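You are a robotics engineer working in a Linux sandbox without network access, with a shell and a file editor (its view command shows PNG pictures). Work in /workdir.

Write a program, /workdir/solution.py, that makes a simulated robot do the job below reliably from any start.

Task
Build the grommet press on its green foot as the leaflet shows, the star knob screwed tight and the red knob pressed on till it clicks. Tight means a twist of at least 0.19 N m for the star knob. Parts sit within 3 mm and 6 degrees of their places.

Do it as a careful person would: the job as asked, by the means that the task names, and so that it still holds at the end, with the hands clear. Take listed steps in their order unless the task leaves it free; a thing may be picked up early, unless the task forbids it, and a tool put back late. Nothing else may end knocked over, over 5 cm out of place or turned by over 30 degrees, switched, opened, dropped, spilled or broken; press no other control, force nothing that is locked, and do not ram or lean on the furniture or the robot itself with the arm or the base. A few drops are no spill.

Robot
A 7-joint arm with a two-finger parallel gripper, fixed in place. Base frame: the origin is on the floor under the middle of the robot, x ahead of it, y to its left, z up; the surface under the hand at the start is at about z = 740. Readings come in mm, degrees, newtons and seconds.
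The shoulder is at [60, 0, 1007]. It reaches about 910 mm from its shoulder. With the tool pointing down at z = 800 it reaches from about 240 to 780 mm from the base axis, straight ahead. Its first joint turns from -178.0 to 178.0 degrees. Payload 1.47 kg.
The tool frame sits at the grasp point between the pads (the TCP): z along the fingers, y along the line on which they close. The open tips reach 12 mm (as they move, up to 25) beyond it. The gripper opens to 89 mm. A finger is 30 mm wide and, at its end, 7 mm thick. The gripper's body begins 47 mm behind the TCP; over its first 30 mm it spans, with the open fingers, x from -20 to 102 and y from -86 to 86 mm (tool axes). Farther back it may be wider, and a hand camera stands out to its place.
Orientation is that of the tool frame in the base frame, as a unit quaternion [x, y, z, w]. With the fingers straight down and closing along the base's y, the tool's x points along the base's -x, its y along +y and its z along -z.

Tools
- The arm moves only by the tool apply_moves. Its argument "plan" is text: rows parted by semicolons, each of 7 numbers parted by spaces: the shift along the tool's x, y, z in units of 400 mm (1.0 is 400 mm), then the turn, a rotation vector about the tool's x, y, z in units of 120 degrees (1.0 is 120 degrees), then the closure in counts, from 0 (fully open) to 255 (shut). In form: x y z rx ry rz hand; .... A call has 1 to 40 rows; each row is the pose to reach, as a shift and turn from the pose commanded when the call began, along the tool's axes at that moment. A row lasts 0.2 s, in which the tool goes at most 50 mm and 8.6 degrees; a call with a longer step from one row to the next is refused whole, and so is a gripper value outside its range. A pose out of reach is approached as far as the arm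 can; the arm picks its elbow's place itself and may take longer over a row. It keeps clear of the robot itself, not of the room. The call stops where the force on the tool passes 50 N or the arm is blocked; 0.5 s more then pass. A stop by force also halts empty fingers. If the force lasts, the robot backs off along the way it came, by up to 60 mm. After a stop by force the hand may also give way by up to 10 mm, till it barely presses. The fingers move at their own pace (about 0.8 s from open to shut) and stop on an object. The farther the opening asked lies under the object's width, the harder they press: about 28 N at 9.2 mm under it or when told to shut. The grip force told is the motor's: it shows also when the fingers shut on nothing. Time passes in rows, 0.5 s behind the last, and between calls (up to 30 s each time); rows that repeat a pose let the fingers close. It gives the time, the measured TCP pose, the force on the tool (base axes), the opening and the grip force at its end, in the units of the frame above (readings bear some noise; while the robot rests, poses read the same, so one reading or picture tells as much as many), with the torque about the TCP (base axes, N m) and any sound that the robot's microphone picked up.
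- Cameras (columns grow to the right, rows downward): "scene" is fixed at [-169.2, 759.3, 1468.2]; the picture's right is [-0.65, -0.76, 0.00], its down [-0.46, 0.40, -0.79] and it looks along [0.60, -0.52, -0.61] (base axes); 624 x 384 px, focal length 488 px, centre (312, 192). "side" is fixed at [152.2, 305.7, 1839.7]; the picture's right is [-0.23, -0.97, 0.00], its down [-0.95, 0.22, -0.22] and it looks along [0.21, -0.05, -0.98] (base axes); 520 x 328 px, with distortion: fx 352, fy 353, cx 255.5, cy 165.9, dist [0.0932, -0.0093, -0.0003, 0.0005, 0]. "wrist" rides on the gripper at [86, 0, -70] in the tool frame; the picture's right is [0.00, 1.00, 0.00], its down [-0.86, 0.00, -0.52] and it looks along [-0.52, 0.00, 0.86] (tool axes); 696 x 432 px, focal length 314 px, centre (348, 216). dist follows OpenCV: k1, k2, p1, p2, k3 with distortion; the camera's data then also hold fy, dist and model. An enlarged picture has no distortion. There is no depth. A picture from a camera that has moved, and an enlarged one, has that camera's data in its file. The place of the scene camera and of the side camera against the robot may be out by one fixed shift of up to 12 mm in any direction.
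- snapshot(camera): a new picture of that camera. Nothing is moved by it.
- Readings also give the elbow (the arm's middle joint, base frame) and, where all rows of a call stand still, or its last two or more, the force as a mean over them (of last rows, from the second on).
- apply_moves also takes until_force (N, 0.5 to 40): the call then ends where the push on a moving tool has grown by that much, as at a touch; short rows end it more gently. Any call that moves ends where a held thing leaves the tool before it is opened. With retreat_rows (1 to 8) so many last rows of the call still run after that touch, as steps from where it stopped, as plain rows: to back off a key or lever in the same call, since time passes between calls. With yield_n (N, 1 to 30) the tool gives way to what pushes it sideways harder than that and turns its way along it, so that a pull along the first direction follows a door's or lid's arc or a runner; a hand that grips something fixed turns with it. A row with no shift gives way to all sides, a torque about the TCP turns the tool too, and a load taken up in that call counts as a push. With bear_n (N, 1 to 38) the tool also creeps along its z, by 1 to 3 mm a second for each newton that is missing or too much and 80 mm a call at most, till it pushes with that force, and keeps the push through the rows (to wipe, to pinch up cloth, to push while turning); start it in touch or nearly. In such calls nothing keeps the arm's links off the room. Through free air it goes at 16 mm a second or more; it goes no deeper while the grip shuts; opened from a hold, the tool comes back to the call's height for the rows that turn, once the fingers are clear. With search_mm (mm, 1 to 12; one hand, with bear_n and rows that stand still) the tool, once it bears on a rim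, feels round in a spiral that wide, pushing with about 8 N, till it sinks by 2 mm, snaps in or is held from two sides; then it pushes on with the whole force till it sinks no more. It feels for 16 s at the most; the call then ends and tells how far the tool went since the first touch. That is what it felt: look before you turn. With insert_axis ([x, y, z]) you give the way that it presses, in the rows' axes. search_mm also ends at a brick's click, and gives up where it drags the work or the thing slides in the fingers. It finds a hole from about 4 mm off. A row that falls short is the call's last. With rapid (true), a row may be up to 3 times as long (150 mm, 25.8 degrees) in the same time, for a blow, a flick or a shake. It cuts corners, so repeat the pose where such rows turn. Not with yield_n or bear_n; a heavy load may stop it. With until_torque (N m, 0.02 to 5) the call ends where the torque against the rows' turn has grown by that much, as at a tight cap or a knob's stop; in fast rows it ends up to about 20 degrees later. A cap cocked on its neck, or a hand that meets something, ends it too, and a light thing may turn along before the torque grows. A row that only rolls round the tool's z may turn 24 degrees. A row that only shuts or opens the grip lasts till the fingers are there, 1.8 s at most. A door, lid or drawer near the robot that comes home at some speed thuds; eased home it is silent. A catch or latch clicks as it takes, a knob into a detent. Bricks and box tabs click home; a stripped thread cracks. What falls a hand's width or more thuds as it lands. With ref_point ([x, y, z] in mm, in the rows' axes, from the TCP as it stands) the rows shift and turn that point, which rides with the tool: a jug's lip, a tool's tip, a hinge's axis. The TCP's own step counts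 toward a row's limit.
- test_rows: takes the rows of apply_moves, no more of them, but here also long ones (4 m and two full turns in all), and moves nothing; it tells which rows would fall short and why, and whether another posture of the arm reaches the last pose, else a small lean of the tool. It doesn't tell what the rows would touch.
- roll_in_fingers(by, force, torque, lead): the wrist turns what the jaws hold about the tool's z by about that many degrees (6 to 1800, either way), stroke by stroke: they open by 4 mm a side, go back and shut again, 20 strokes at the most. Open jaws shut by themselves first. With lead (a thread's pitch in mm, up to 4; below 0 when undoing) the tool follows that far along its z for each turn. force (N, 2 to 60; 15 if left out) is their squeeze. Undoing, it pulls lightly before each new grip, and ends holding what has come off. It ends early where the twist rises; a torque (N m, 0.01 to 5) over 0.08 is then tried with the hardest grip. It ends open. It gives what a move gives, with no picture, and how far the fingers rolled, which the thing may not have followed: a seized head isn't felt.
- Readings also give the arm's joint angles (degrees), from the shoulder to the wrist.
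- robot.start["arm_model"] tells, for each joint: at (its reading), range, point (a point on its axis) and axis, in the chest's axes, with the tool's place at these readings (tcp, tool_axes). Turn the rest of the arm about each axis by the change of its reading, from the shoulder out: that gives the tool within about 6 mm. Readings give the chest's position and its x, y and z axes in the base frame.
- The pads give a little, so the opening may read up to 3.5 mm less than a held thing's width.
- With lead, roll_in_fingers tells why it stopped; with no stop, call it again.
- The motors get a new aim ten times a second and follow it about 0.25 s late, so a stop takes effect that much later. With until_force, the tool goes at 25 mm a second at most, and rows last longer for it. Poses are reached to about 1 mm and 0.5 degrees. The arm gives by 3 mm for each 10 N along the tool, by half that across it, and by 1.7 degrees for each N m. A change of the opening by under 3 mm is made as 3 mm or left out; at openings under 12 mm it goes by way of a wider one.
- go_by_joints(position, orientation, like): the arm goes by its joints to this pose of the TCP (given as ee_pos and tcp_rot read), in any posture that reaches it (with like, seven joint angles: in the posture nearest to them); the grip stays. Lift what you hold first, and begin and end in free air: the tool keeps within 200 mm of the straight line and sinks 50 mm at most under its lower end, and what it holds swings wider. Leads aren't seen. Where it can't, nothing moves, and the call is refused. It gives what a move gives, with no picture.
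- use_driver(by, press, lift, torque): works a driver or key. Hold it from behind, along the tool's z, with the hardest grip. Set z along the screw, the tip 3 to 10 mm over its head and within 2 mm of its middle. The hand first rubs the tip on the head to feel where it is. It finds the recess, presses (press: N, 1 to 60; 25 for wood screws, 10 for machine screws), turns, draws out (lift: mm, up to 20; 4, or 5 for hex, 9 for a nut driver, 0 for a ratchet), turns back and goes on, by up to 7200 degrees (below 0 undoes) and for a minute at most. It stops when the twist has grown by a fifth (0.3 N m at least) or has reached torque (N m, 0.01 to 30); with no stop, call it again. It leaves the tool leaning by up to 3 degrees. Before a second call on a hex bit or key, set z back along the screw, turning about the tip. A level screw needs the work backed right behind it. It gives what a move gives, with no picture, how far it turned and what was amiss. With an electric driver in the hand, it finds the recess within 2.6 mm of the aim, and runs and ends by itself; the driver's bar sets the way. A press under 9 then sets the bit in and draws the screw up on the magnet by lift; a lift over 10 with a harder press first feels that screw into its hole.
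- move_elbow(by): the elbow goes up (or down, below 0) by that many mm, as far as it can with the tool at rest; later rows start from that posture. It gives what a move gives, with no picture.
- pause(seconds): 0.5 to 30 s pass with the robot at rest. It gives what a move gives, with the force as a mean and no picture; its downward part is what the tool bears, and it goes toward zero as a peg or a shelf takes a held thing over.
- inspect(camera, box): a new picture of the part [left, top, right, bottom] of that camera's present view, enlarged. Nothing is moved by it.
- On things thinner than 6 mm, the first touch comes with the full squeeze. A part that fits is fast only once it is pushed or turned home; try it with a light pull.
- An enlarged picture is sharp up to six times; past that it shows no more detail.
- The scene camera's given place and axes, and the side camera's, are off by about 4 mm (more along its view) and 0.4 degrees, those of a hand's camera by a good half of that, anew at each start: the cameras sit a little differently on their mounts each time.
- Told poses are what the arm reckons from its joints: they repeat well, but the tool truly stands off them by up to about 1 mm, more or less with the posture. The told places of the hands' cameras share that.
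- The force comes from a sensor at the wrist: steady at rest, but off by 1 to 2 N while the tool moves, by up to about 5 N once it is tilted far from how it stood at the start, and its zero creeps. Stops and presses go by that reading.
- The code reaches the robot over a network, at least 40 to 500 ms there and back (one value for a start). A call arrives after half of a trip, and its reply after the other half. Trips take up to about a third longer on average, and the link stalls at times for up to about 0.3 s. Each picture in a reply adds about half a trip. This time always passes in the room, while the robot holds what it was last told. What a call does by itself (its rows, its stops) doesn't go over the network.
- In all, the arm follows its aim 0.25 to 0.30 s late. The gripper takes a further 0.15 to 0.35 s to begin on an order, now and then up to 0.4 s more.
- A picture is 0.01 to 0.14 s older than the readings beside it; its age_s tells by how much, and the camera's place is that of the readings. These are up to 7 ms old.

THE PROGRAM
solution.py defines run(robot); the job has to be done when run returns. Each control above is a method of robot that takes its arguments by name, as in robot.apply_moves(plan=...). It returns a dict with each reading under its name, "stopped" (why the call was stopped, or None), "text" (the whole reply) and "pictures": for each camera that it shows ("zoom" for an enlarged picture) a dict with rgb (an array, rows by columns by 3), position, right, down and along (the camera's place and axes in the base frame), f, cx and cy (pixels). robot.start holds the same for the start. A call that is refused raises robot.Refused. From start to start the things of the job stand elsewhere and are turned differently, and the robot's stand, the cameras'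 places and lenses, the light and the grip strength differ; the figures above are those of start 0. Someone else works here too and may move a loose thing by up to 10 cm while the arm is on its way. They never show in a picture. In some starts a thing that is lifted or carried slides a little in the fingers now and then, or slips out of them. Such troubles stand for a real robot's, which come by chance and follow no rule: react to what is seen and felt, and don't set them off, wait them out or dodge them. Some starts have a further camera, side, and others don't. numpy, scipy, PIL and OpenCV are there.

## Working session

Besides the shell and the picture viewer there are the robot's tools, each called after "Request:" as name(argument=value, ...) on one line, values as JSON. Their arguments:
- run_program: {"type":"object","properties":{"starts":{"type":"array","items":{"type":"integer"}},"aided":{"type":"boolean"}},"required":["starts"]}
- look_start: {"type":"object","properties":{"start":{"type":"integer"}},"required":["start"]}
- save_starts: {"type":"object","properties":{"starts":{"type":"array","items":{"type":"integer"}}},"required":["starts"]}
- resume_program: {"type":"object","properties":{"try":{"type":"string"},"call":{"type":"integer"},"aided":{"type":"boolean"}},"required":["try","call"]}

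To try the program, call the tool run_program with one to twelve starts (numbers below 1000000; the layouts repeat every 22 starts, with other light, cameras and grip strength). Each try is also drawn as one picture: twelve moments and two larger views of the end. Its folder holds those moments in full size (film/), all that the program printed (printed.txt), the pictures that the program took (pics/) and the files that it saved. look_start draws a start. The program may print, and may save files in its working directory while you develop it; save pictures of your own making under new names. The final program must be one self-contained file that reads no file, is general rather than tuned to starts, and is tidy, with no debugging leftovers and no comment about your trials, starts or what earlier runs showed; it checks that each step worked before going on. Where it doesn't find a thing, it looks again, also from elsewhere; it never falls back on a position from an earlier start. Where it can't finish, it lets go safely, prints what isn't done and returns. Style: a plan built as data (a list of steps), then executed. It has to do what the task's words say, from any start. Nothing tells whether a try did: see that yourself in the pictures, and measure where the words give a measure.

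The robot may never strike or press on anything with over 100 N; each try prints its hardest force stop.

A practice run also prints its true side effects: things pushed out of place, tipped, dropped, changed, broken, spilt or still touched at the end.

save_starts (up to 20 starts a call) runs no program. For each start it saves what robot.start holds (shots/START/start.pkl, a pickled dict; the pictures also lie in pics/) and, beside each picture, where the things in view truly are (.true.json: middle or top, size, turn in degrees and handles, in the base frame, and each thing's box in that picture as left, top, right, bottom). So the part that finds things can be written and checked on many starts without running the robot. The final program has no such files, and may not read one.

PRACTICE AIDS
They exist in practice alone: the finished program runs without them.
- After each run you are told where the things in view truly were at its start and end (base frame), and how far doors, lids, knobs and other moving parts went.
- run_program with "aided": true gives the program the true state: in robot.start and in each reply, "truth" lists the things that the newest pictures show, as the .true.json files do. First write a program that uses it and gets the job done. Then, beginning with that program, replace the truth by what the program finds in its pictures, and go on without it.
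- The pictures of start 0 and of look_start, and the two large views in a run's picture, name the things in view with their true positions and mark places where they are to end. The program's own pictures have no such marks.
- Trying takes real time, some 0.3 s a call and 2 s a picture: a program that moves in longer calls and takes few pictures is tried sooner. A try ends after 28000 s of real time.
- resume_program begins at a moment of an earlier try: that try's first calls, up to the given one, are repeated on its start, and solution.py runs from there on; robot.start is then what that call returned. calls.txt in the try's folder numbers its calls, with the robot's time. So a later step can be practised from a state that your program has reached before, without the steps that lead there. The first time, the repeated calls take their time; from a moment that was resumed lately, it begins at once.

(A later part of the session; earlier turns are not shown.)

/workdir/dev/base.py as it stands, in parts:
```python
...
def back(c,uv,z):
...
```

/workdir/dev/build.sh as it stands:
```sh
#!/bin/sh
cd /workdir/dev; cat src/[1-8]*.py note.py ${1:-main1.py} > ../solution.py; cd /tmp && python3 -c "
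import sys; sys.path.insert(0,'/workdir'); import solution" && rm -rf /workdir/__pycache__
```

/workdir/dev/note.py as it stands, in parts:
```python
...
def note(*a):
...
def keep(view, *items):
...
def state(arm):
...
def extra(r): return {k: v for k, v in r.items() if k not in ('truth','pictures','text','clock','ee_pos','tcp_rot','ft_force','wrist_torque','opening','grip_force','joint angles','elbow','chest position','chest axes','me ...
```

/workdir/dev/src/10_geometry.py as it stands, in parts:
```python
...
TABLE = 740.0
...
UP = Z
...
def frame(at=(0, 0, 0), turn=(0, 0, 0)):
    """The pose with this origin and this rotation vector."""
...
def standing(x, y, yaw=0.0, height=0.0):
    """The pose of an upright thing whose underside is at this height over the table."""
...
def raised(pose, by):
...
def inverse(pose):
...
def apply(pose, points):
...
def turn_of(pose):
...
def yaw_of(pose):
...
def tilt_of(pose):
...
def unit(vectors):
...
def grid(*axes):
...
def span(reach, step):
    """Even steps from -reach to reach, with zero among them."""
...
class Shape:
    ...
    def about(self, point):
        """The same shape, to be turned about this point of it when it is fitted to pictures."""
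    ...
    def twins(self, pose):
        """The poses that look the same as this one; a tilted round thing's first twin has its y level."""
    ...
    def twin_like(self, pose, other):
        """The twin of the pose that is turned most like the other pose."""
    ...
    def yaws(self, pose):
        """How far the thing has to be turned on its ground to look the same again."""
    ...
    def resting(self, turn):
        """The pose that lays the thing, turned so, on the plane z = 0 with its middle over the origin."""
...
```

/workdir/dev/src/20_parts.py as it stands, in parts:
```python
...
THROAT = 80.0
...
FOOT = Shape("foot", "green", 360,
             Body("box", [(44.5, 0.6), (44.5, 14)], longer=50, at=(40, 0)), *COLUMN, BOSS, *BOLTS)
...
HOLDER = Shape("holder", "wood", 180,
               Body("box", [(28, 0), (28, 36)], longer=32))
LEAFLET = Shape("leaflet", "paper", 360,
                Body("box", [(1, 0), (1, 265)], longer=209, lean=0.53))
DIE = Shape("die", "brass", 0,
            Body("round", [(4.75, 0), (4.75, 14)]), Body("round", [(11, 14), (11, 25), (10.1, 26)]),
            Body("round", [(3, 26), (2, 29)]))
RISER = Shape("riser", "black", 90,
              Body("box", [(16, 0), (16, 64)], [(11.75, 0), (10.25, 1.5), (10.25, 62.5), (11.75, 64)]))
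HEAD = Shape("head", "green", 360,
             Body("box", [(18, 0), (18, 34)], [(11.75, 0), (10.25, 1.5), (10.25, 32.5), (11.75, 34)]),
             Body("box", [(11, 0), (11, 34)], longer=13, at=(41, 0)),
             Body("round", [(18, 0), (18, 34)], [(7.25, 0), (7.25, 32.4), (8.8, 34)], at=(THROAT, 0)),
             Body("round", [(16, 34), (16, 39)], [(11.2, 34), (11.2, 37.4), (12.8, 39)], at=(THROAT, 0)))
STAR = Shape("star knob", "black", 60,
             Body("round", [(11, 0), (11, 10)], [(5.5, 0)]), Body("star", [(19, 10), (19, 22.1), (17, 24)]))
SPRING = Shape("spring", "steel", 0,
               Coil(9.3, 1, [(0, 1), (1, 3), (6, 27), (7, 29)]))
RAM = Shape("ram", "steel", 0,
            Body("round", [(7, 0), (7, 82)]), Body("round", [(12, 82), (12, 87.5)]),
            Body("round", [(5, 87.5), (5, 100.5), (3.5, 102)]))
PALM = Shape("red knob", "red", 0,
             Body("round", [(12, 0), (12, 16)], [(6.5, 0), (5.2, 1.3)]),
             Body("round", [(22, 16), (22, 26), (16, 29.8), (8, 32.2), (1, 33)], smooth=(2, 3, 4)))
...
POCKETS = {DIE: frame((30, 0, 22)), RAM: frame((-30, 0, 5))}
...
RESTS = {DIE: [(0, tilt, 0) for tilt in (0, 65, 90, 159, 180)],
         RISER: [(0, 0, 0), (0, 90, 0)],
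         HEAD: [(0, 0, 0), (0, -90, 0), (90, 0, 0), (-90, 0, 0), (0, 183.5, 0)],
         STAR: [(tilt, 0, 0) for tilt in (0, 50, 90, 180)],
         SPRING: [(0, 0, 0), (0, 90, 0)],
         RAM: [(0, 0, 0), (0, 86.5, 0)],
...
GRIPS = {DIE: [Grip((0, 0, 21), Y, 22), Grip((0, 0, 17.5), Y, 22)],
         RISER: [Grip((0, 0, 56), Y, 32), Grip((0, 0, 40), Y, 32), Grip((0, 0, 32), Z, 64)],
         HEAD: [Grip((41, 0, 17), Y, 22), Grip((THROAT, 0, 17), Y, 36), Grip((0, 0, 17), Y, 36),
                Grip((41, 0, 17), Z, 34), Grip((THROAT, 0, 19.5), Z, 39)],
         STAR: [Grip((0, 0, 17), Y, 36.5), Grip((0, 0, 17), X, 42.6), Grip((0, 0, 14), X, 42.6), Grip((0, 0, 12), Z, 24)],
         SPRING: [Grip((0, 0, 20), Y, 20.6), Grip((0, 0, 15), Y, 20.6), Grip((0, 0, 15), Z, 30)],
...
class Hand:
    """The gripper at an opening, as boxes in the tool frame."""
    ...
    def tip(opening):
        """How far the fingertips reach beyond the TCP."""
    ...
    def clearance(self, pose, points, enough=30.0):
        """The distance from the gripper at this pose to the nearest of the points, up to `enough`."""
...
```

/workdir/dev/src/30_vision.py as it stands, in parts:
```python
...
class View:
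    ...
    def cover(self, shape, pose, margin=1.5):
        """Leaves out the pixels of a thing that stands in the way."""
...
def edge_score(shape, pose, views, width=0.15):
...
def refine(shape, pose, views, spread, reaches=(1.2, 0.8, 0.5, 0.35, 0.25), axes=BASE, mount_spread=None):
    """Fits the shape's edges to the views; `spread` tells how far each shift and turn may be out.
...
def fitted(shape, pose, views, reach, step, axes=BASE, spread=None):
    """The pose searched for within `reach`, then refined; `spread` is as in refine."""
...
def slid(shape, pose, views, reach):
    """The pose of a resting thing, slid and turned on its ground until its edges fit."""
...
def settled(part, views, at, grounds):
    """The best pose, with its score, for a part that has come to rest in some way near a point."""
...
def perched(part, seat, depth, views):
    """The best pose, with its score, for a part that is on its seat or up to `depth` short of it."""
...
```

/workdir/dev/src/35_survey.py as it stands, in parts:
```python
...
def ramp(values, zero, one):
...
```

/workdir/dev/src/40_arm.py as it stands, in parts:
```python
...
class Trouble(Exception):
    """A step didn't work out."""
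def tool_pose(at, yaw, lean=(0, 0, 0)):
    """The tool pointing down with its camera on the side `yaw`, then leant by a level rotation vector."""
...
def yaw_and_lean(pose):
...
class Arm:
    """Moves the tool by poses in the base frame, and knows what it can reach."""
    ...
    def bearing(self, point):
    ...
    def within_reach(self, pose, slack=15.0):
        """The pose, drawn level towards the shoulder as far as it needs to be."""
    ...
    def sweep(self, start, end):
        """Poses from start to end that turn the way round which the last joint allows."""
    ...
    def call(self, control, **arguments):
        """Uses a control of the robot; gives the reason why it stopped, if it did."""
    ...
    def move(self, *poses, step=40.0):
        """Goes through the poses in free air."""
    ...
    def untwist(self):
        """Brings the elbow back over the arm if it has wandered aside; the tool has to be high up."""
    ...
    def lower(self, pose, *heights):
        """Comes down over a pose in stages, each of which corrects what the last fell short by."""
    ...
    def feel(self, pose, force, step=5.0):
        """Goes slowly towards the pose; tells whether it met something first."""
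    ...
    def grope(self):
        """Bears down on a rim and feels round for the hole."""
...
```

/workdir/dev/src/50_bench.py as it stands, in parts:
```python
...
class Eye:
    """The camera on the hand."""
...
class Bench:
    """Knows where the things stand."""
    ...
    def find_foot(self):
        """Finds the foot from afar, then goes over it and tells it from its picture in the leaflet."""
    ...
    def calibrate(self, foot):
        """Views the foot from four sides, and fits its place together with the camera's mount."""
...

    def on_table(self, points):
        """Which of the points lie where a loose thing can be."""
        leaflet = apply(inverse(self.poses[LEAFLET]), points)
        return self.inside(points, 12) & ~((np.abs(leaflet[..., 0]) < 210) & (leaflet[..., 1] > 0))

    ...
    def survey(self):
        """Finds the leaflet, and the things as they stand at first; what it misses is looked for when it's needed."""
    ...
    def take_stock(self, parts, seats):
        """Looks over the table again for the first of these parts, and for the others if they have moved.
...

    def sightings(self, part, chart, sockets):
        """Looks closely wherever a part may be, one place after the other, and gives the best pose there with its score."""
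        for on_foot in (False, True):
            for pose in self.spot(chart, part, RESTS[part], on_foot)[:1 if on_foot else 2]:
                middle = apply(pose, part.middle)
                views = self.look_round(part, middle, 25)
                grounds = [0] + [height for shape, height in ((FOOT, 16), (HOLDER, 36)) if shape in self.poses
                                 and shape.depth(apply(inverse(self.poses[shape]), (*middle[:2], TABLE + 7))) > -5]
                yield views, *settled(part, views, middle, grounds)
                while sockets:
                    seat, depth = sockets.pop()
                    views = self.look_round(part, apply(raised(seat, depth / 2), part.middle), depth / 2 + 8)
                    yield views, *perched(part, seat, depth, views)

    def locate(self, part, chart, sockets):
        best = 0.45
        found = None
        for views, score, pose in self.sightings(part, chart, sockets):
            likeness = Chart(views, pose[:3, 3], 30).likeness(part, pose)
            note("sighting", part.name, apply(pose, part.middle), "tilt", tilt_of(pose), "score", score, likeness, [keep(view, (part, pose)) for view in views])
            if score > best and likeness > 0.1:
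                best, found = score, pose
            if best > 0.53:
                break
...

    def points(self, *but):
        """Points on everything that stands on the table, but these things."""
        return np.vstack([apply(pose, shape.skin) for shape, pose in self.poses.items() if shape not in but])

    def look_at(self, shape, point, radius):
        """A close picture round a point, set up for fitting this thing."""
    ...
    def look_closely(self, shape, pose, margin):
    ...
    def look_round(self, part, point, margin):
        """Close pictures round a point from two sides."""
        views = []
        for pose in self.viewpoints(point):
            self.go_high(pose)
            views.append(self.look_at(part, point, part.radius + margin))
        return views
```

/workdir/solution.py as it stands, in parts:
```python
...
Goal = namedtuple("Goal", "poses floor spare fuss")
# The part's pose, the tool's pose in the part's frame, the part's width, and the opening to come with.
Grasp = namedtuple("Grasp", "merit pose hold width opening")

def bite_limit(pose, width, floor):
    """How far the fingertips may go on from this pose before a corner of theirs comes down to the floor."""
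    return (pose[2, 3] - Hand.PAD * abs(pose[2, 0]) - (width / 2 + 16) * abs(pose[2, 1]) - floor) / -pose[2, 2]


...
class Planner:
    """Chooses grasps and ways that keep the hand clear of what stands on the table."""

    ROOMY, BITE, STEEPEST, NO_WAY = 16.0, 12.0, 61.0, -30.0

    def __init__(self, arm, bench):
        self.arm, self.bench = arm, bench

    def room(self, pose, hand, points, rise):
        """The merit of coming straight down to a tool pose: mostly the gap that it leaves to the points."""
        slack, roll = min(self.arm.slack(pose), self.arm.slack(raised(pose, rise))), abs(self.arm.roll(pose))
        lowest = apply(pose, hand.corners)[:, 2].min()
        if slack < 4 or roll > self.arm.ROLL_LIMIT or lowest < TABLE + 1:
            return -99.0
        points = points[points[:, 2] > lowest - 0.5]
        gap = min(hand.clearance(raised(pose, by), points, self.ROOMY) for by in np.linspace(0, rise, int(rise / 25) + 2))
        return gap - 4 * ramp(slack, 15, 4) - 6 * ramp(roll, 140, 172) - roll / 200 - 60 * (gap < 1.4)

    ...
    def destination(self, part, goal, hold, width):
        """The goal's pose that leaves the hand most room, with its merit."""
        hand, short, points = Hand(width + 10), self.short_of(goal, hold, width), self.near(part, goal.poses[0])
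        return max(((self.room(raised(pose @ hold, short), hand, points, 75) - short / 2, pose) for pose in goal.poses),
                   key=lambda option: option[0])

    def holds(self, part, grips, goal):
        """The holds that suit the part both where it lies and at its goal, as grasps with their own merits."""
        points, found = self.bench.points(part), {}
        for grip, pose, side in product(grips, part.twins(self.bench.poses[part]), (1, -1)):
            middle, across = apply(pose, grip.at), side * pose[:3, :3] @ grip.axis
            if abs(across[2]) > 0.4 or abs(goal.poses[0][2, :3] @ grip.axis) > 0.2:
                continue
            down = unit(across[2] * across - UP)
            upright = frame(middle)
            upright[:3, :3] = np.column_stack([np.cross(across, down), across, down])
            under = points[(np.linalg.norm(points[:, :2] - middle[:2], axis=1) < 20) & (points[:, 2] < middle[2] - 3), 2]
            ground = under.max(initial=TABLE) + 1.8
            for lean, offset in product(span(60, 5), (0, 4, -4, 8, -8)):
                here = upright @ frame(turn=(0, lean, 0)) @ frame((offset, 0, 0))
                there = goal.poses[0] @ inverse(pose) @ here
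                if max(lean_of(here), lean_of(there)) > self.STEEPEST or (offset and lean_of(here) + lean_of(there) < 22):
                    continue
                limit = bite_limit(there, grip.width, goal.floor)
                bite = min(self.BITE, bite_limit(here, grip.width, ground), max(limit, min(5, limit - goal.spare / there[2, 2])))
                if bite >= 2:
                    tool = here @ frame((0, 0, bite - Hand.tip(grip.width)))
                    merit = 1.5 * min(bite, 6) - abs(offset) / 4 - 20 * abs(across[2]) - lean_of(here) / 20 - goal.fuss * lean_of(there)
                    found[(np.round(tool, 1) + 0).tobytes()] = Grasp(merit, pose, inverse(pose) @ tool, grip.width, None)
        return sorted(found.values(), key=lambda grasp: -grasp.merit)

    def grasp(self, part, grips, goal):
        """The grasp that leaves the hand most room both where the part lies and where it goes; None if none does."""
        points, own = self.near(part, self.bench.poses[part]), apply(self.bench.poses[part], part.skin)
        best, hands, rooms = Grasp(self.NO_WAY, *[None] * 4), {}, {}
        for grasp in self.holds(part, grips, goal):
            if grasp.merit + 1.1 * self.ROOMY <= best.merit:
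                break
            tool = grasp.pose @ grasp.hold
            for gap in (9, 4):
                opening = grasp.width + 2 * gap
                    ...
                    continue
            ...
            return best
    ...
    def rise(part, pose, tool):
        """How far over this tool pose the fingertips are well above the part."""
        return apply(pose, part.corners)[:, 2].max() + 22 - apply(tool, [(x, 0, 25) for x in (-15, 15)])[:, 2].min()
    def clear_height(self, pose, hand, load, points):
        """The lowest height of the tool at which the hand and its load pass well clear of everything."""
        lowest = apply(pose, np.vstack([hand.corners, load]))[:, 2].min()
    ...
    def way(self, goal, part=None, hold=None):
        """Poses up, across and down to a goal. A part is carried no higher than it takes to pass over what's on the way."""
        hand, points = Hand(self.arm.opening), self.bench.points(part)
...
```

```bash
cd /workdir/dev; python3 - <<'EOF'
p='src/50_bench.py'; s=open(p).read()
a=s.index("    def sightings(self"); b=s.index("    def points(self")
s=s[:a]+'''    def sightings(self, part, chart, sockets):
        """Looks closely at one place after the other where a part may be, and gives its best pose there with the score."""
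        for seat, depth in sockets:
            yield perched(part, seat, depth, self.look_round(part, apply(raised(seat, depth / 2), part.middle), depth / 2 + 8))
        for on_foot, count in ((False, 2), (True, 1)):
            for pose in self.spot(chart, part, RESTS[part], on_foot)[:count]:
                middle = apply(pose, part.middle)
                grounds = [0] + [height for shape, height in ((FOOT, 16), (HOLDER, 36)) if shape in self.poses
                                 and shape.depth(apply(inverse(self.poses[shape]), (*middle[:2], TABLE + 7))) > -5]
                yield settled(part, self.look_round(part, middle, 25), middle, grounds)

    def locate(self, part, chart, sockets):
        """Takes the first clear sighting of a part, or else the best fair one."""
        best, found = 0.42, {}
        for score, pose in self.sightings(part, chart, sockets):
            note("sighting", part.name, apply(pose, part.middle), "tilt", tilt_of(pose), "score", score, [keep(view, (part, pose)) for view in LAST])
            if score > best:
                best, found = score, {part: pose}
            if best > 0.53:
                break
        self.poses.update(found)

'''+s[b:]
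s=s.replace('''            views.append(self.look_at(part, point, part.radius + margin))
''','''            views.append(self.look_at(part, point, part.radius + margin))
        note(remember(views))
''')
open(p,'w').write(s)
EOF
cat >> note.py <<'EOF'
LAST = []
def remember(views): LAST[:] = views; return 'looked round'
EOF
cat > src/55_planner.py <<'EOF'


# ---------------------------------------------------------------- planning grasps and ways

# Where a part is to go: the poses to choose from, the height that the fingers must stay above,
# how far the tool may lean there, and what a degree of that costs.
Goal = namedtuple("Goal", "poses floor lean fuss")
# The part's pose, the tool's pose in the part's frame, the part's width, and the opening to come with.
Grasp = namedtuple("Grasp", "merit pose hold width opening")


def bite_limit(pose, width, floor):
    """How far the fingertips may go on from this pose before a corner of theirs comes down to the floor."""
    return (pose[2, 3] - Hand.PAD * abs(pose[2, 0]) - (width / 2 + 16) * abs(pose[2, 1]) - floor) / -pose[2, 2]


def lean_of(pose):
    return 180 - tilt_of(pose)


def rise_over(part, pose, tool):
    """How far over this tool pose the fingertips are well above the part."""
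    return apply(pose, part.corners)[:, 2].max() + 22 - apply(tool, [(x, 0, 25) for x in (-15, 15)])[:, 2].min()


def frees(part, pose, hold, hand):
    """Whether the open hand can rise from its hold without brushing the part."""
    tool, skin = pose @ hold, apply(pose, part.skin)
    return all(hand.clearance(raised(tool, by), skin, 3) > 2 for by in np.arange(0, rise_over(part, pose, tool), 12))


class Planner:
    """Chooses grasps and ways that keep the hand clear of what stands on the table."""

    ROOMY, BITE, STEEPEST, NO_WAY = 16.0, 12.0, 61.0, -30.0

    def __init__(self, arm, bench):
        self.arm, self.bench = arm, bench

    def room(self, pose, hand, points, rise):
        """The merit of coming straight down to a tool pose: mostly the gap that it leaves to the points."""
        slack, roll = min(self.arm.slack(pose), self.arm.slack(raised(pose, rise))), abs(self.arm.roll(pose))
        corners = apply(pose, hand.corners)
        if slack < 4 or roll > self.arm.ROLL_LIMIT or corners[:, 2].min() < TABLE + 1 or not self.bench.free_of_walls(corners):
            return -99.0
        points = points[points[:, 2] > corners[:, 2].min() - 0.5]
        gap = min(hand.clearance(raised(pose, by), points, self.ROOMY) for by in np.linspace(0, rise, int(rise / 25) + 2))
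        return gap - 4 * ramp(slack, 15, 4) - 6 * ramp(roll, 140, 172) - roll / 200 - 60 * (gap < 1.4)

    def near(self, part, pose):
        points = self.bench.points(part)
        return points[np.linalg.norm(points[:, :2] - pose[:2, 3], axis=1) < 330]

    def parking(self, part, turn):
        """A goal at a free spot within easy reach, for a part that is to rest turned so."""
        spots = apply(self.bench.site, grid(np.arange(-130, 101, 23), span(450, 25), [0]))
        points = self.bench.points(part)[::3, :2]
        space = np.array([np.linalg.norm(points - spot[:2], axis=1).min() for spot in spots]) - part.radius
        reach = np.linalg.norm((spots - self.arm.shoulder)[:, :2], axis=1)
        far = np.linalg.norm((spots - self.bench.poses[part][:3, 3])[:, :2], axis=1)
        edge = ramp(apply(inverse(self.bench.site), spots)[:, 0], -60, -130)
        spot = spots[np.argmax(np.minimum(space, 110) - 150 * ramp(abs(reach - 460), 70, 200) - far / 12 - 15 * edge)]
        poses = [standing(*spot[:2], yaw) @ part.resting(turn) for yaw in range(0, 360, 30)]
        if tilt_of(poses[0]) > 5:
            poses = sorted(poses, key=lambda pose: -self.onward(part, pose))[:5]
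        return Goal(poses, TABLE + 1.8, self.STEEPEST, 0.05)

    def onward(self, part, pose):
        """The room that a lying part leaves for the leaning grasp that will stand it up."""
        top = unit(pose[:3, 2] * [1, 1, 0])
        tool = tool_pose(apply(pose, part.middle) + 15 * top + 25 * UP, np.degrees(np.arctan2(-top[1], -top[0])), 55 * np.cross(UP, top))
        return self.room(tool, Hand(60), self.near(part, pose), 50)

    def destination(self, part, goal, hold, opening):
        """The goal's pose that leaves the hand most room, with its merit."""
        hand, points = Hand(opening), self.near(part, goal.poses[0])
        return max(((self.room(pose @ hold, hand, points, 75), pose) for pose in goal.poses), key=lambda option: option[0])

    def holds(self, part, grips, goal):
        """The holds that suit the part both where it lies and at its goal, as grasps with their own merits."""
        points, found = self.bench.points(part), {}
        leans = [frame(turn=(0, lean, 0)) for lean in span(60, 5)]
        offsets = [frame((offset, 0, 0)) for offset in span(12, 3)]
        for grip, pose, side in product(grips, part.twins(self.bench.poses[part]), (1, -1)):
            middle, across = apply(pose, grip.at), side * pose[:3, :3] @ grip.axis
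            if abs(across[2]) > 0.4 or abs(goal.poses[0][2, :3] @ grip.axis) > 0.2:
                continue
            down = unit(across[2] * across - UP)
            upright = frame(middle)
            upright[:3, :3] = np.column_stack([np.cross(across, down), across, down])
            under = points[(np.linalg.norm(points[:, :2] - middle[:2], axis=1) < 20) & (points[:, 2] < middle[2] - 3), 2]
            ground, carry = under.max(initial=TABLE) + 1.8, goal.poses[0] @ inverse(pose)
            for lean in leans:
                first, last = lean_of(upright @ lean), lean_of(carry @ upright @ lean)
                if first > self.STEEPEST or last > goal.lean:
                    continue
                for offset in offsets:
                    here, aside = upright @ lean @ offset, abs(offset[0, 3])
                    bite = min(self.BITE, bite_limit(here, grip.width, ground), bite_limit(carry @ here, grip.width, goal.floor))
                    if bite >= 2 and (aside <= (first + last) / 5):
                        tool = here @ frame((0, 0, bite - Hand.tip(grip.width)))
                        merit = (1.5 * min(bite, 6) - aside / 4 - max(0, aside - 8) - 20 * abs(across[2])
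                                 - first / 20 - goal.fuss * last)
                        found[(np.round(tool, 1) + 0).tobytes()] = Grasp(merit, pose, inverse(pose) @ tool, grip.width, None)
        return sorted(found.values(), key=lambda grasp: -grasp.merit)

    def grasp(self, part, grips, goal):
        """The grasp that leaves the hand most room both where the part lies and where it goes; None if none does."""
        points, best = self.near(part, self.bench.poses[part]), Grasp(self.NO_WAY, *[None] * 4)
        hands, rooms = {grip.width + extra: Hand(grip.width + extra) for grip in grips for extra in (1.5, 8, 18)}, {}
        for grasp in self.holds(part, grips, goal):
            if grasp.merit + 1.1 * self.ROOMY <= best.merit:
                break
            tool = grasp.pose @ grasp.hold
            for opening, cost in ((grasp.width + 18, 0), (grasp.width + 8, 5)):
                here = self.room(tool, hands[opening], points, rise_over(part, grasp.pose, tool))
                if grasp.merit - cost + here + (here + self.ROOMY) / 20 <= best.merit:
                    continue
                key = opening, (np.round(grasp.hold, 1) + 0).tobytes()
                if key not in rooms:
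                    clear = (hands[grasp.width + 1.5].clearance(grasp.hold, part.skin) > 0.2
                             and all(frees(part, pose, grasp.hold, hands[opening]) for pose in (grasp.pose, goal.poses[0])))
                    rooms[key] = self.destination(part, goal, grasp.hold, min(opening, grasp.width + 12))[0] if clear else -99.0
                merit = grasp.merit - cost + min(here, rooms[key]) + (here + rooms[key]) / 20
                if merit > best.merit:
                    best = grasp._replace(merit=merit, opening=opening)
        note("grasp", part.name, *(["none"] if best.pose is None else [best.merit, "roll", self.arm.roll(best.pose @ best.hold), "lean", lean_of(best.pose @ best.hold), lean_of(goal.poses[0] @ best.hold), "to tilt", tilt_of(goal.poses[0]), "hold", best.hold[:3, 3], "width", best.width, best.opening, "slack", self.arm.slack(best.pose @ best.hold)]))
        return None if best.pose is None else best

    def clear_height(self, pose, hand, load, points):
        """The lowest height of the tool at which the hand and its load pass well clear of everything."""
        lowest = apply(pose, np.vstack([hand.corners, load]))[:, 2].min()
        for height in pose[2, 3] + TABLE - lowest + np.arange(22, 400, 12):
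            there = raised(pose, height - pose[2, 3])
            hit = False
            if len(load):
                box = apply(inverse(there), points)
                hit = ((box > load.min(0) - 18) & (box < load.max(0) + 18)).all(1).any()
            if not hit and hand.clearance(there, points, 18.0) >= 18:
                break
        return height

    def way(self, goal, part=None, hold=None):
        """Poses up, across and down to a goal. A part is carried no higher than it takes to pass over what's on the way."""
        hand, points = Hand(self.arm.opening), self.bench.points(part)
        load = np.zeros((0, 3)) if part is None else apply(inverse(hold), part.corners)
        poses = [self.arm.pose] + self.arm.sweep(self.arm.pose, goal)
        heights = np.array([self.clear_height(pose, hand, load, points) for pose in poses])
        if part is None:
            heights[:] = max(heights.max(), TABLE + 160, min(poses[0][2, 3], goal[2, 3]))
        else:
            foot = apply(self.bench.poses[FOOT], FOOT.skin)[:, :2]
            for index, pose in enumerate(poses):
                if np.linalg.norm(foot - apply(pose @ inverse(hold), part.middle)[:2], axis=1).min() < 45:
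                    heights[index] = max(heights[index], goal[2, 3])
        way = []
        for index in range(1, len(poses)):
            height = heights[max(index - 2, 0):index + 2].max()
            for pose in poses[index - 1:index + 1]:
                pose = self.arm.within_reach(raised(pose, height - pose[2, 3]), 3)
                if not way or np.abs(pose - way[-1]).max() > 1e-3:
                    way.append(pose)
        return way + [goal]
EOF
python3 - <<'EOF'
p='/workdir/dev/src/50_bench.py'; s=open(p).read()
s=s.replace('''    def on_table(self, points):''','''    def free_of_walls(self, points):
        """Whether the points keep off the wall behind the table and off what stands beside it."""
        near = apply(inverse(self.site), points)
        return near[:, 0].max() < 295 and np.abs(near[:, 1]).max() < 680

    def on_table(self, points):''')
open(p,'w').write(s)
EOF
cat > src/60_build.py <<'EOF'


# ---------------------------------------------------------------- handling parts

class Handler:
    """Picks parts up, carries them and puts them down."""

    def __init__(self, robot):
        self.arm = Arm(robot)
        self.bench = Bench(self.arm, Eye(self.arm))
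        self.planner = Planner(self.arm, self.bench)
        self.poses = self.bench.poses
        self.part = self.grasp = None

    @property
    def hold(self):
        return self.grasp.hold

    @property
    def held(self):
        """The pose of the part in the hand."""
        return self.arm.pose @ inverse(self.hold)

    @property
    def loose(self):
        """The opening that lets the part go."""
        return min(self.grasp.opening, self.grasp.width + 12)

    def travel(self, goal):
        if self.part is None:
            self.arm.move(*self.planner.way(goal), step=45.0)
        else:
            self.arm.move(*self.planner.way(goal, self.part, self.hold), step=25.0)

    def measure(self, part, reach):
        """Corrects the pose of a resting part from a close picture."""
        view = self.bench.look_closely(part, self.poses[part], reach + 5)
        pose = slid(part, self.poses[part], [view], reach)
        score = edge_score(part, pose, [view])
        note("measure", part.name, pose[:3, 3], yaw_of(pose), "moved", (pose - self.poses[part])[:3, 3], "score", score, keep(view, (part, pose)))
        if score < 0.35:
            raise Trouble(f"the {part.name} isn't where it was seen")
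        self.poses[part] = pose
        return pose

    def take(self, part, grasp):
        """Goes to a part and closes the fingers on it."""
        arm, rise = self.arm, rise_over(part, grasp.pose, grasp.pose @ grasp.hold)
        self.travel(raised(grasp.pose @ grasp.hold, rise))
        arm.grip(grasp.opening)
        tool = part.twin_like(self.measure(part, 7), grasp.pose) @ grasp.hold
        arm.lower(tool, rise - 9, rise - 18)
        if arm.feel(tool, 5) and arm.pose[2, 3] > tool[2, 3] + 2:
            raise Trouble(f"the fingers met something beside the {part.name}")
        pose = self.measure(part, 2)
        width = arm.grip(0)
        planned = part.twin_like(pose, grasp.pose) @ grasp.hold
        miss = inverse(planned) @ arm.pose
        note("width", width, "miss", miss[:3, 3], turn_of(miss), state(arm))
        if abs(width - grasp.width) > 3:
            raise Trouble(f"the fingers didn't close on the {part.name}")
        hold = inverse(pose) @ planned @ frame(miss[:3, 3] * (X + Z), turn_of(miss) * Y)
        self.part, self.grasp = part, grasp._replace(hold=hold)

    def pick(self, part, grasp):
        self.take(part, grasp)
        standing_in = self.poses[part][2, 3] - TABLE
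        if self.arm.feel(raised(self.arm.pose, 8 + (max(0, 36 - standing_in) if part in POCKETS and standing_in > 3 else 0)), 25):
            raise Trouble(f"the {part.name} didn't come free")

    def check_hold(self):
        """Measures how the part sits in the fingers, where it may have slid down and swung."""
        part, pose, tool = self.part, self.held, self.arm.pose
        view = self.bench.look_closely(part, raised(pose, -3), 10)
        view.others = []
        across = unit(tool[:3, 1] * (X + Y))
        axes = np.column_stack([np.cross(across, UP), across, UP])
        shape = part.about(apply(self.hold, (0, 0, Hand.tip(self.arm.opening) - 6)))
        spread = (0.4, 0.4, 0.7, 0.2, 0.5, 0.5 if part.yaws(pose) else 0)
        found = [fitted(shape, pose, [view], (0, 0.5, 1.5, 0, 0, 0), 0.5, axes, spread),
                 fitted(shape, raised(pose, -6), [view], (0, 0.5, 7, 0, 0, 0), 0.5, axes, spread),
                 fitted(shape, raised(pose, -5), [view], (5, 0, 8, 0, 15, 0), 0.8, axes, spread)]
        scores = [edge_score(part, pose, [view]) for pose in found]
        best = found[np.argmax(scores - np.array([0, 0.03, 0.18]))]
        note("in hand", part.name, [np.append((apply(p, shape.middle) - apply(pose, shape.middle)) @ axes, turn_of(p @ inverse(pose)) @ across) for p in found], scores, keep(view, (part, best)))
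        if max(scores) < 0.3:
            raise Trouble(f"the {part.name} sits askew in the fingers")
        self.grasp = self.grasp._replace(hold=inverse(best) @ tool)

    def release(self):
        part, pose, opening = self.part, self.held, self.loose
        self.part = self.grasp = None
        self.arm.grip(opening)
        self.arm.feel(raised(self.arm.pose, rise_over(part, pose, self.arm.pose)), 8)

    def put_down(self, goal, checked=True):
        place = self.planner.destination(self.part, goal, self.hold, self.loose)[1]
        self.travel(raised(place @ self.hold, 22))
        if checked:
            self.check_hold()
            self.arm.lower(place @ self.hold, 12, 5)
        touched = self.arm.feel(raised(place @ self.hold, -5), 4, step=2.0)
        note("put down", self.part.name, touched, (self.held - place)[:3, 3], apply(place, self.part.middle), state(self.arm))
        self.poses[self.part] = place
        self.release()

    def relay(self, part):
        """Takes a part to a free spot, and turns it as near to upright as one grasp allows."""
        for turn in RESTS[part]:
            goal = self.planner.parking(part, turn)
            grasp = self.planner.grasp(part, GRIPS[part], goal)
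            if grasp:
                self.pick(part, grasp)
                return self.put_down(goal)
        raise Trouble(f"there's no room to take the {part.name}")

    def stand_back(self):
        """Takes the empty hand up, clear of everything."""
        arm = self.arm
        if arm.pose[2, 3] < TABLE + 215:
            arm.feel(arm.within_reach(raised(arm.pose, 30), 0), 12)
            self.travel(arm.within_reach(tool_pose((*arm.pose[:2, 3], TABLE + 230), yaw_and_lean(arm.pose)[0])))
        arm.untwist()

    def let_go(self):
        """Puts down whatever the hand still holds, and stands back."""
        arm = self.arm
        try:
            if self.part is not None and arm.grip(0) > 6 and not arm.feel(raised(arm.pose, 20), 25):
                self.poses[self.part] = self.held
                self.put_down(self.planner.parking(self.part, turn_of(self.held)), checked=False)
        except Trouble as trouble:
            print(f"While putting a part down: {trouble}.")
        self.part = self.grasp = None
        if arm.closure == 255 and arm.opening > 6:
            arm.grip(arm.opening + 10)
        self.stand_back()


# ---------------------------------------------------------------- building

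# `at`: the part's place on the thing that takes it; `depth`: how far it slides in; `left`: how much of that is left
# to `finish`; `push`: the force to slide it with; `floor`: how far down the seated part the fingers may reach;
# `lean`: how far the tool may lean meanwhile.
Step = namedtuple("Step", "part onto at depth left push floor lean finish")


class Builder(Handler):
    """Fits the parts, step by step."""

    HOVER, SEATED = 24.0, 2.5

    def seat(self, step):
        seat = self.poses[step.onto] @ frame(step.at)
        return Goal(step.part.twins(seat), seat[2, 3] + step.floor, step.lean, 0.5)

    def check_target(self, step, seat):
        """The seat, corrected by a picture of the thing that takes the part."""
        onto, pose = step.onto.about((0, 0, 17)), self.poses[step.onto]
        self.poses[self.part] = self.held
        view = self.bench.look_at(step.onto, seat[:3, 3] + min(step.depth, 60) * UP, 70 if step.onto is FOOT else 50)
        view.cover(self.part, self.held)
        found = refine(onto, pose, [view], (0.7, 0.7, 0.4, 0, 0, 0.5 if onto.period else 0), (1.8, 1.2, 0.8, 0.5, 0.35, 0.25))
        score = edge_score(onto, found, [view])
        note("target", onto.name, (found @ inverse(pose) @ seat - seat)[:3, 3], yaw_of(found) - yaw_of(pose), score, keep(view, (onto, found)))
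        return found @ inverse(pose) @ seat if score > 0.35 else seat

    def bring(self, step):
        """Carries the part over its seat and lines it up there; gives the seat."""
        seat = self.planner.destination(step.part, self.seat(step), self.hold, self.loose)[1]
        self.travel(raised(seat @ self.hold, step.depth + self.HOVER))
        self.check_hold()
        seat = self.check_target(step, seat)
        self.arm.lower(seat @ self.hold, step.depth + 14, step.depth + 5)
        return seat

    def insert(self, step, seat):
        """Slides the part down to its seat, feeling round for the way where it catches on a rim."""
        arm, aim = self.arm, raised(seat @ self.hold, step.left - 4)
        for _ in range(5):
            before = arm.pose[2, 3]
            arm.feel(aim, step.push)
            note("inserted", (inverse(seat) @ self.held)[:3, 3], turn_of(inverse(seat) @ self.held), state(arm), (arm.reading["stopped"] or "")[:40], arm.reading.get("heard"))
            if (self.held - seat)[2, 3] < step.left + self.SEATED:
                return
            if before - arm.pose[2, 3] < 2:
                arm.grope()
                note("groped", (inverse(seat) @ self.held)[:3, 3], arm.reading["stopped"])
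            aim = raised(arm.pose, aim[2, 3] - arm.pose[2, 3])
        raise Trouble(f"the {step.part.name} didn't go on")

    def screw(self, step):
        """Turns the star knob down its thread until it is tight."""
        if self.part is None:
            grasp = self.planner.grasp(STAR, GRIPS[STAR][:1], self.seat(step))
            if grasp is None:
                raise Trouble("there's no room to turn the star knob")
            self.take(STAR, grasp)
        for _ in range(5):
            stopped = self.arm.call("roll_in_fingers", by=1440, force=20, torque=0.3, lead=1.5)
            note("screw", state(self.arm), extra(self.arm.reading))
            if stopped:
                break
        self.release()
        if "torque asked for" not in (stopped or ""):
            raise Trouble("the star knob didn't come tight")

    def click(self, step):
        """Presses on the red knob with the shut fingertips until it snaps."""
        arm = self.arm
        if self.part is not None:
            self.release()
        top = apply(self.poses[PALM], (0, 0, PALM.height + Hand.tip(0)))
        pressing = tool_pose(top, yaw_and_lean(arm.pose)[0] if abs(arm.roll(arm.pose)) < 60 else arm.bearing(top))
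        self.travel(raised(pressing, 25))
        arm.grip(0)
        arm.lower(pressing, 12, 6)
        for force in (22, 32, 40, 40):
            if "snap" not in arm.heard:
                arm.feel(raised(pressing, -20), force, step=1.0)
                note("click", force, (arm.pose - pressing)[:3, 3], state(arm), arm.reading.get("heard"), (arm.reading["stopped"] or "")[:40])
        arm.move(raised(pressing, 25))
        arm.grip(60)
        if "snap" not in arm.heard:
            raise Trouble("the red knob didn't click")

    def check_seat(self, step):
        """Makes sure from a picture that the part sits where it should."""
        part = step.part
        seat = part.twin_like(self.seat(step).poses[0], self.poses[part])
        view = self.bench.look_closely(part, seat, 12)
        score, pose = perched(part, seat, 10, [view])
        note("seated", part.name, (inverse(seat) @ pose)[:3, 3], turn_of(inverse(seat) @ pose), score, keep(view, (part, pose)))
        if score < 0.35 or not self.is_on(step, pose, 0):
            raise Trouble(f"the {part.name} isn't on its seat")
        self.poses[part] = seat @ frame(turn=turn_of(inverse(seat) @ pose) * Z)

    def is_on(self, step, pose, short):
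        """Whether a part at this pose is on its seat, or short of it by no more than so much."""
        gap = inverse(step.part.twin_like(self.seat(step).poses[0], pose)) @ pose
        return np.hypot(*gap[:2, 3]) < 2.5 and abs(gap[2, 3] - short / 2) < self.SEATED + short / 2 and np.linalg.norm(turn_of(gap)) < 5

    def advance(self, step):
        """Fits a part, or else moves it to where it can be taken for fitting; tells whether it is fitted."""
        part = step.part
        if part not in self.poses:
            raise Trouble(f"the {part.name} wasn't found")
        if not self.is_on(step, self.poses[part], step.left):
            self.arm.heard = ""
            grasp = self.planner.grasp(part, GRIPS[part][:1], self.seat(step))
            if grasp is None:
                self.relay(part)
                return False
            self.pick(part, grasp)
            seat = self.bring(step)
            self.insert(step, seat)
            self.poses[part] = seat
            if not step.finish:
                self.release()
        elif not step.finish:
            return True
        if step.finish:
            step.finish(self, step)
        self.check_seat(step)
        return True

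    def build(self, todo):
        """Works through the steps, taking each off the list once it is done."""
        tries, lost = 0, False
        while todo and tries < 14:
            step = todo[0]
            try:
                if FOOT not in self.poses:
                    self.bench.calibrate(self.bench.find_foot())
                    self.arm.untwist()
                if LEAFLET not in self.poses:
                    self.bench.survey()
                elif lost:
                    self.let_go()
                    self.bench.take_stock([later.part for later in todo], {step.part: [(self.seat(step).poses[0], step.depth)]})
                lost, tries = False, tries + 1
                self.stand_back()
                note("==", step.part.name, state(self.arm))
                if self.advance(step):
                    print(f"The {step.part.name} is fitted.")
                    todo.pop(0)
                    tries = 0
            except Trouble as trouble:
                print(f"Trouble: {trouble}.")
                note("TROUBLE", trouble, state(self.arm))
                lost, tries = True, tries + 1


PLAN = (Step(DIE, FOOT, (THROAT, 0, 18), depth=14, left=0, push=16, floor=15.8, lean=12, finish=None),
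        Step(RISER, FOOT, (0, 0, 16), depth=114, left=0, push=14, floor=48, lean=3, finish=None),
        Step(HEAD, FOOT, (0, 0, 80), depth=50, left=0, push=12, floor=6, lean=12, finish=None),
        Step(STAR, FOOT, (0, 0, 114), depth=16, left=9, push=10, floor=6, lean=3, finish=Builder.screw),
        Step(SPRING, HEAD, (THROAT, 0, 34), depth=5, left=0, push=6, floor=8, lean=22, finish=None),
        Step(RAM, HEAD, (THROAT, 0, -18), depth=82, left=0, push=10, floor=60, lean=22, finish=None),
        Step(PALM, RAM, (0, 0, 87.5), depth=14.5, left=2, push=4, floor=4, lean=22, finish=Builder.click))
EOF
cat > main1.py <<'EOF'


def run(robot):
    builder, todo = Builder(robot), list(PLAN)
    builder.build(todo)
    try:
        builder.let_go()
    except Trouble as trouble:
        print(f"While standing back: {trouble}.")
    print(f"Not done: the {', the '.join(step.part.name for step in todo)}." if todo else "The press is built.")
EOF
./build.sh main1.py
cat > t15.py <<'EOF'
from tools import *
S=load(60); from S import *
import time
S.note=lambda *a: print('   ',*[('%.1f'%x if isinstance(x,float) else x) for x in a])
np.set_printoptions(precision=1,suppress=True,linewidth=150)
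st=pickle.load(open(glob.glob('/workdir/shots/*/start.pkl')[0],'rb'))
class R: start=st
arm=Arm(R); b=Bench(arm,None); pl=Planner(arm,b)
d=pickle.load(open('/workdir/runs/011_start8/drops.pkl','rb'))
for s in (FOOT,HOLDER,LEAFLET): b.poses[s]=d['poses'][s.name]
bd=Builder.__new__(Builder); bd.arm,bd.bench,bd.planner,bd.poses=arm,b,pl,b.poses
for step in PLAN:
    part=step.part
    if len(sys.argv)>1 and part.name.split()[0] not in sys.argv[1:]: b.poses[part]=bd.seat(step).poses[0]; continue
    for turn in RESTS[part]:
        b.poses[part]=standing(480,-180,40)@part.resting(turn); print(part.name,turn)
        for hop in range(5):
            t0=time.time()
            if pl.grasp(part,GRIPS[part][:1],bd.seat(step)): break
            for t in RESTS[part]:
                goal=pl.parking(part,t); g=pl.grasp(part,GRIPS[part],goal)
                if g: break
            else: print('STUCK'); break
            b.poses[part]=pl.destination(part,goal,g.hold,g.width+12)[1]; print('    %.1fs'%(time.time()-t0))
    b.poses[part]=bd.seat(step).poses[0]
EOF
python3 t15.py | grep -v none
```

```text
die (0, 0, 0)
    grasp die 25.2 roll 3.2 lean 0.0 0.0 to tilt 0.0 hold [ 0.   0.  41.1] width 22 40 slack 266.9
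die (0, 65, 0)
    grasp die 23.1 roll 53.4 lean 20.0 45.0 to tilt 0.0 hold [-13.4   0.   34.4] width 22 40 slack 215.2
    0.2s
    grasp die 25.2 roll -5.1 lean 0.0 0.0 to tilt 0.0 hold [ 0.   0.  41.1] width 22 40 slack 260.1
die (0, 90, 0)
    grasp die 17.0 roll 49.8 lean 30.0 60.0 to tilt 0.0 hold [-20.6   0.   29.4] width 22 40 slack 187.0
    0.2s
    grasp die 25.2 roll -5.1 lean 0.0 0.0 to tilt 0.0 hold [ 0.   0.  41.1] width 22 40 slack 260.1
die (0, 159, 0)
    grasp die 18.6 roll 57.3 lean 10.0 59.0 to tilt 90.0 hold [-17.9   0.    5.2] width 22 40 slack 239.5
    0.6s
    grasp die 18.3 roll 111.0 lean 55.0 35.0 to tilt 0.0 hold [-18.3   0.   31.5] width 22 40 slack 218.9
    0.2s
    grasp die 25.2 roll 7.0 lean 0.0 0.0 to tilt 0.0 hold [ 0.   0.  41.1] width 22 40 slack 264.2
die (0, 180, 0)
    grasp die 25.5 roll 3.6 lean 10.0 11.0 to tilt 159.0 hold [-3.2 -0.  -0.7] width 22 40 slack 220.9
    1.1s
    grasp die 18.8 roll -15.9 lean 60.0 9.0 to tilt 90.0 hold [-18.4   0.    5.5] width 22 40 slack 41.0
    0.7s
    grasp die 18.8 roll -15.3 lean 55.0 35.0 to tilt 0.0 hold [-18.3   0.   31.5] width 22 40 slack 49.2
    0.2s
    grasp die 25.2 roll 6.0 lean 0.0 0.0 to tilt 0.0 hold [ 0.   0.  41.1] width 22 40 slack 248.7
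riser (0, 0, 0)
    grasp riser 13.8 roll -26.8 lean 0.0 0.0 to tilt 0.0 hold [-0.  -0.  72.8] width 32 50 slack 264.4
riser (0, 90, 0)
    grasp riser 21.9 roll 46.9 lean 35.0 55.0 to tilt 0.0 hold [15.   0.  66.5] width 32 50 slack 159.7
    0.2s
    grasp riser 13.8 roll -3.9 lean 0.0 0.0 to tilt 0.0 hold [ 0.   0.  72.8] width 32 50 slack 253.4
head (0, 0, 0)
    grasp head 26.2 roll 63.1 lean 0.0 0.0 to tilt 0.0 hold [41.   0.  31.3] width 22 40 slack 267.3
head (0, -90, 0)
    grasp head 21.6 roll -87.3 lean 60.0 30.0 to tilt 0.0 hold [88.   0.  30.9] width 36 54 slack 218.2
    0.2s
    grasp head 26.1 roll -5.2 lean 0.0 0.0 to tilt 0.0 hold [41.   0.  31.3] width 22 40 slack 261.6
head (90, 0, 0)
    grasp head 21.8 roll 45.8 lean 35.0 55.0 to tilt 90.0 hold [88.8 12.6 19.5] width 39 57 slack 149.6
    0.3s
    grasp head 21.7 roll 84.8 lean 55.0 35.0 to tilt 0.0 hold [89.7  0.  30.9] width 36 54 slack 179.6
    0.3s
    grasp head 26.2 roll -5.1 lean 0.0 0.0 to tilt 0.0 hold [41.   0.  31.3] width 22 40 slack 259.4
head (-90, 0, 0)
    grasp head 21.8 roll 45.8 lean 35.0 55.0 to tilt 90.0 hold [ 88.8 -12.6  19.5] width 39 57 slack 149.6
    0.3s
    grasp head 21.6 roll -89.1 lean 55.0 35.0 to tilt 0.0 hold [89.7  0.  30.9] width 36 54 slack 208.2
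    0.2s
    grasp head 26.2 roll 1.6 lean 0.0 0.0 to tilt 0.0 hold [41.  -0.  31.3] width 22 40 slack 256.0
head (0, 183.5, 0)
    grasp head 21.8 roll 84.9 lean 30.0 56.5 to tilt 90.0 hold [87.   0.   6.5] width 36 54 slack 219.4
    0.4s
    grasp head 21.8 roll -58.3 lean 55.0 35.0 to tilt 0.0 hold [89.7  0.  30.9] width 36 54 slack 147.5
    0.3s
    grasp head 26.2 roll -3.6 lean 0.0 0.0 to tilt 0.0 hold [41.  -0.  31.3] width 22 40 slack 227.9
star knob (0, 0, 0)
    grasp star knob 26.5 roll -26.8 lean 0.0 0.0 to tilt 0.0 hold [ 0.   0.  28.9] width 42.6 60.6 slack 266.9
    0.5s
    grasp star knob 26.6 roll -8.0 lean 0.0 0.0 to tilt 0.0 hold [ 0.   0.  28.9] width 42.6 60.6 slack 264.2
    0.4s
    grasp star knob 26.6 roll -8.0 lean 0.0 0.0 to tilt 0.0 hold [-0.   0.  28.9] width 42.6 60.6 slack 264.2
    0.5s
    grasp star knob 26.6 roll -8.0 lean 0.0 0.0 to tilt 0.0 hold [ 0.   0.  28.9] width 42.6 60.6 slack 264.2
    0.4s
    grasp star knob 26.6 roll -8.0 lean 0.0 0.0 to tilt 0.0 hold [-0.   0.  28.9] width 42.6 60.6 slack 264.2
    0.5s
star knob (50, 0, 0)
    grasp star knob 24.0 roll -20.2 lean 35.0 15.0 to tilt 0.0 hold [ 0.  -3.5 29.9] width 42.6 60.6 slack 115.3
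    0.4s
    grasp star knob 26.6 roll -8.0 lean 0.0 0.0 to tilt 0.0 hold [ 0.   0.  28.9] width 42.6 60.6 slack 264.2
    0.4s
    grasp star knob 26.6 roll -8.0 lean 0.0 0.0 to tilt 0.0 hold [-0.   0.  28.9] width 42.6 60.6 slack 264.2
    0.5s
    grasp star knob 26.6 roll -8.0 lean 0.0 0.0 to tilt 0.0 hold [ 0.   0.  28.9] width 42.6 60.6 slack 264.2
    0.4s
    grasp star knob 26.6 roll -8.0 lean 0.0 0.0 to tilt 0.0 hold [-0.   0.  28.9] width 42.6 60.6 slack 264.2
    0.5s
star knob (90, 0, 0)
    grasp star knob 21.2 roll -20.0 lean 35.0 55.0 to tilt 0.0 hold [ -0.  -11.2  28.5] width 42.6 60.6 slack 110.6
    0.3s
    grasp star knob 26.6 roll -8.0 lean 0.0 0.0 to tilt 0.0 hold [ 0.   0.  28.9] width 42.6 60.6 slack 264.2
    0.4s
    grasp star knob 26.6 roll -8.0 lean 0.0 0.0 to tilt 0.0 hold [-0.   0.  28.9] width 42.6 60.6 slack 264.2
    0.5s
    grasp star knob 26.6 roll -8.0 lean 0.0 0.0 to tilt 0.0 hold [ 0.   0.  28.9] width 42.6 60.6 slack 264.2
    0.4s
    grasp star knob 26.6 roll -8.0 lean 0.0 0.0 to tilt 0.0 hold [-0.   0.  28.9] width 42.6 60.6 slack 264.2
    0.5s
star knob (180, 0, 0)
    grasp star knob 17.3 roll -48.5 lean 60.0 30.0 to tilt 90.0 hold [ 0.  11.7 -3.2] width 42.6 60.6 slack 85.1
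    0.5s
    grasp star knob 22.0 roll -15.4 lean 55.0 35.0 to tilt 0.0 hold [ 0.  -9.3 30.2] width 42.6 60.6 slack 47.9
    0.2s
    grasp star knob 26.6 roll -8.0 lean 0.0 0.0 to tilt 0.0 hold [-0.   0.  28.9] width 42.6 60.6 slack 264.2
    0.5s
    grasp star knob 26.6 roll -8.0 lean 0.0 0.0 to tilt 0.0 hold [ 0.   0.  28.9] width 42.6 60.6 slack 264.2
    0.4s
    grasp star knob 26.6 roll -8.0 lean 0.0 0.0 to tilt 0.0 hold [-0.   0.  28.9] width 42.6 60.6 slack 264.2
    0.5s
spring (0, 0, 0)
    grasp spring 26.6 roll 3.2 lean 0.0 0.0 to tilt 0.0 hold [ 0.   0.  33.4] width 20.6 38.6 slack 266.9
spring (0, 90, 0)
    grasp spring 15.8 roll 49.9 lean 30.0 60.0 to tilt 0.0 hold [-21.4   0.   28.9] width 20.6 38.6 slack 187.7
    0.2s
    grasp spring 26.6 roll -5.1 lean 0.0 0.0 to tilt 0.0 hold [ 0.   0.  33.4] width 20.6 38.6 slack 260.4
ram (0, 0, 0)
    grasp ram 17.9 roll 3.2 lean 0.0 0.0 to tilt 0.0 hold [ 0.   0.  98.2] width 24 42 slack 260.1
ram (0, 86.5, 0)
    grasp ram 20.5 roll 48.0 lean 30.0 56.5 to tilt 0.0 hold [-19.    0.   90.4] width 24 42 slack 171.4
    0.2s
    grasp ram 17.9 roll -1.1 lean 0.0 0.0 to tilt 0.0 hold [ 0.  -0.  98.2] width 24 42 slack 261.9
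red knob (0, 0, 0)
    grasp red knob 26.6 roll 3.2 lean 0.0 0.0 to tilt 0.0 hold [ 0.   0.  32.7] width 44 62 slack 266.9
red knob (0, 58, 0)
    grasp red knob 17.1 roll -133.9 lean 45.0 13.0 to tilt 0.0 hold [-2.6  0.  32.4] width 44 62 slack 147.7
red knob (0, 90, 0)
    grasp red knob 21.9 roll 47.2 lean 40.0 50.0 to tilt 0.0 hold [-11.8   0.   28.9] width 44 62 slack 161.4
    0.4s
    grasp red knob 26.6 roll -3.9 lean 0.0 0.0 to tilt 0.0 hold [ 0.  -0.  32.7] width 44 62 slack 253.4
red knob (0, 180, 0)
    grasp red knob 20.6 roll 6.0 lean 55.0 35.0 to tilt 90.0 hold [-9.7 -0.   4.9] width 44 62 slack 55.6
    6.4s
    grasp red knob 22.0 roll -15.1 lean 55.0 35.0 to tilt 0.0 hold [-7.8  0.  30.1] width 44 62 slack 52.4
    0.5s
    grasp red knob 26.6 roll 6.0 lean 0.0 0.0 to tilt 0.0 hold [ 0.   0.  32.7] width 44 62 slack 249.0
```

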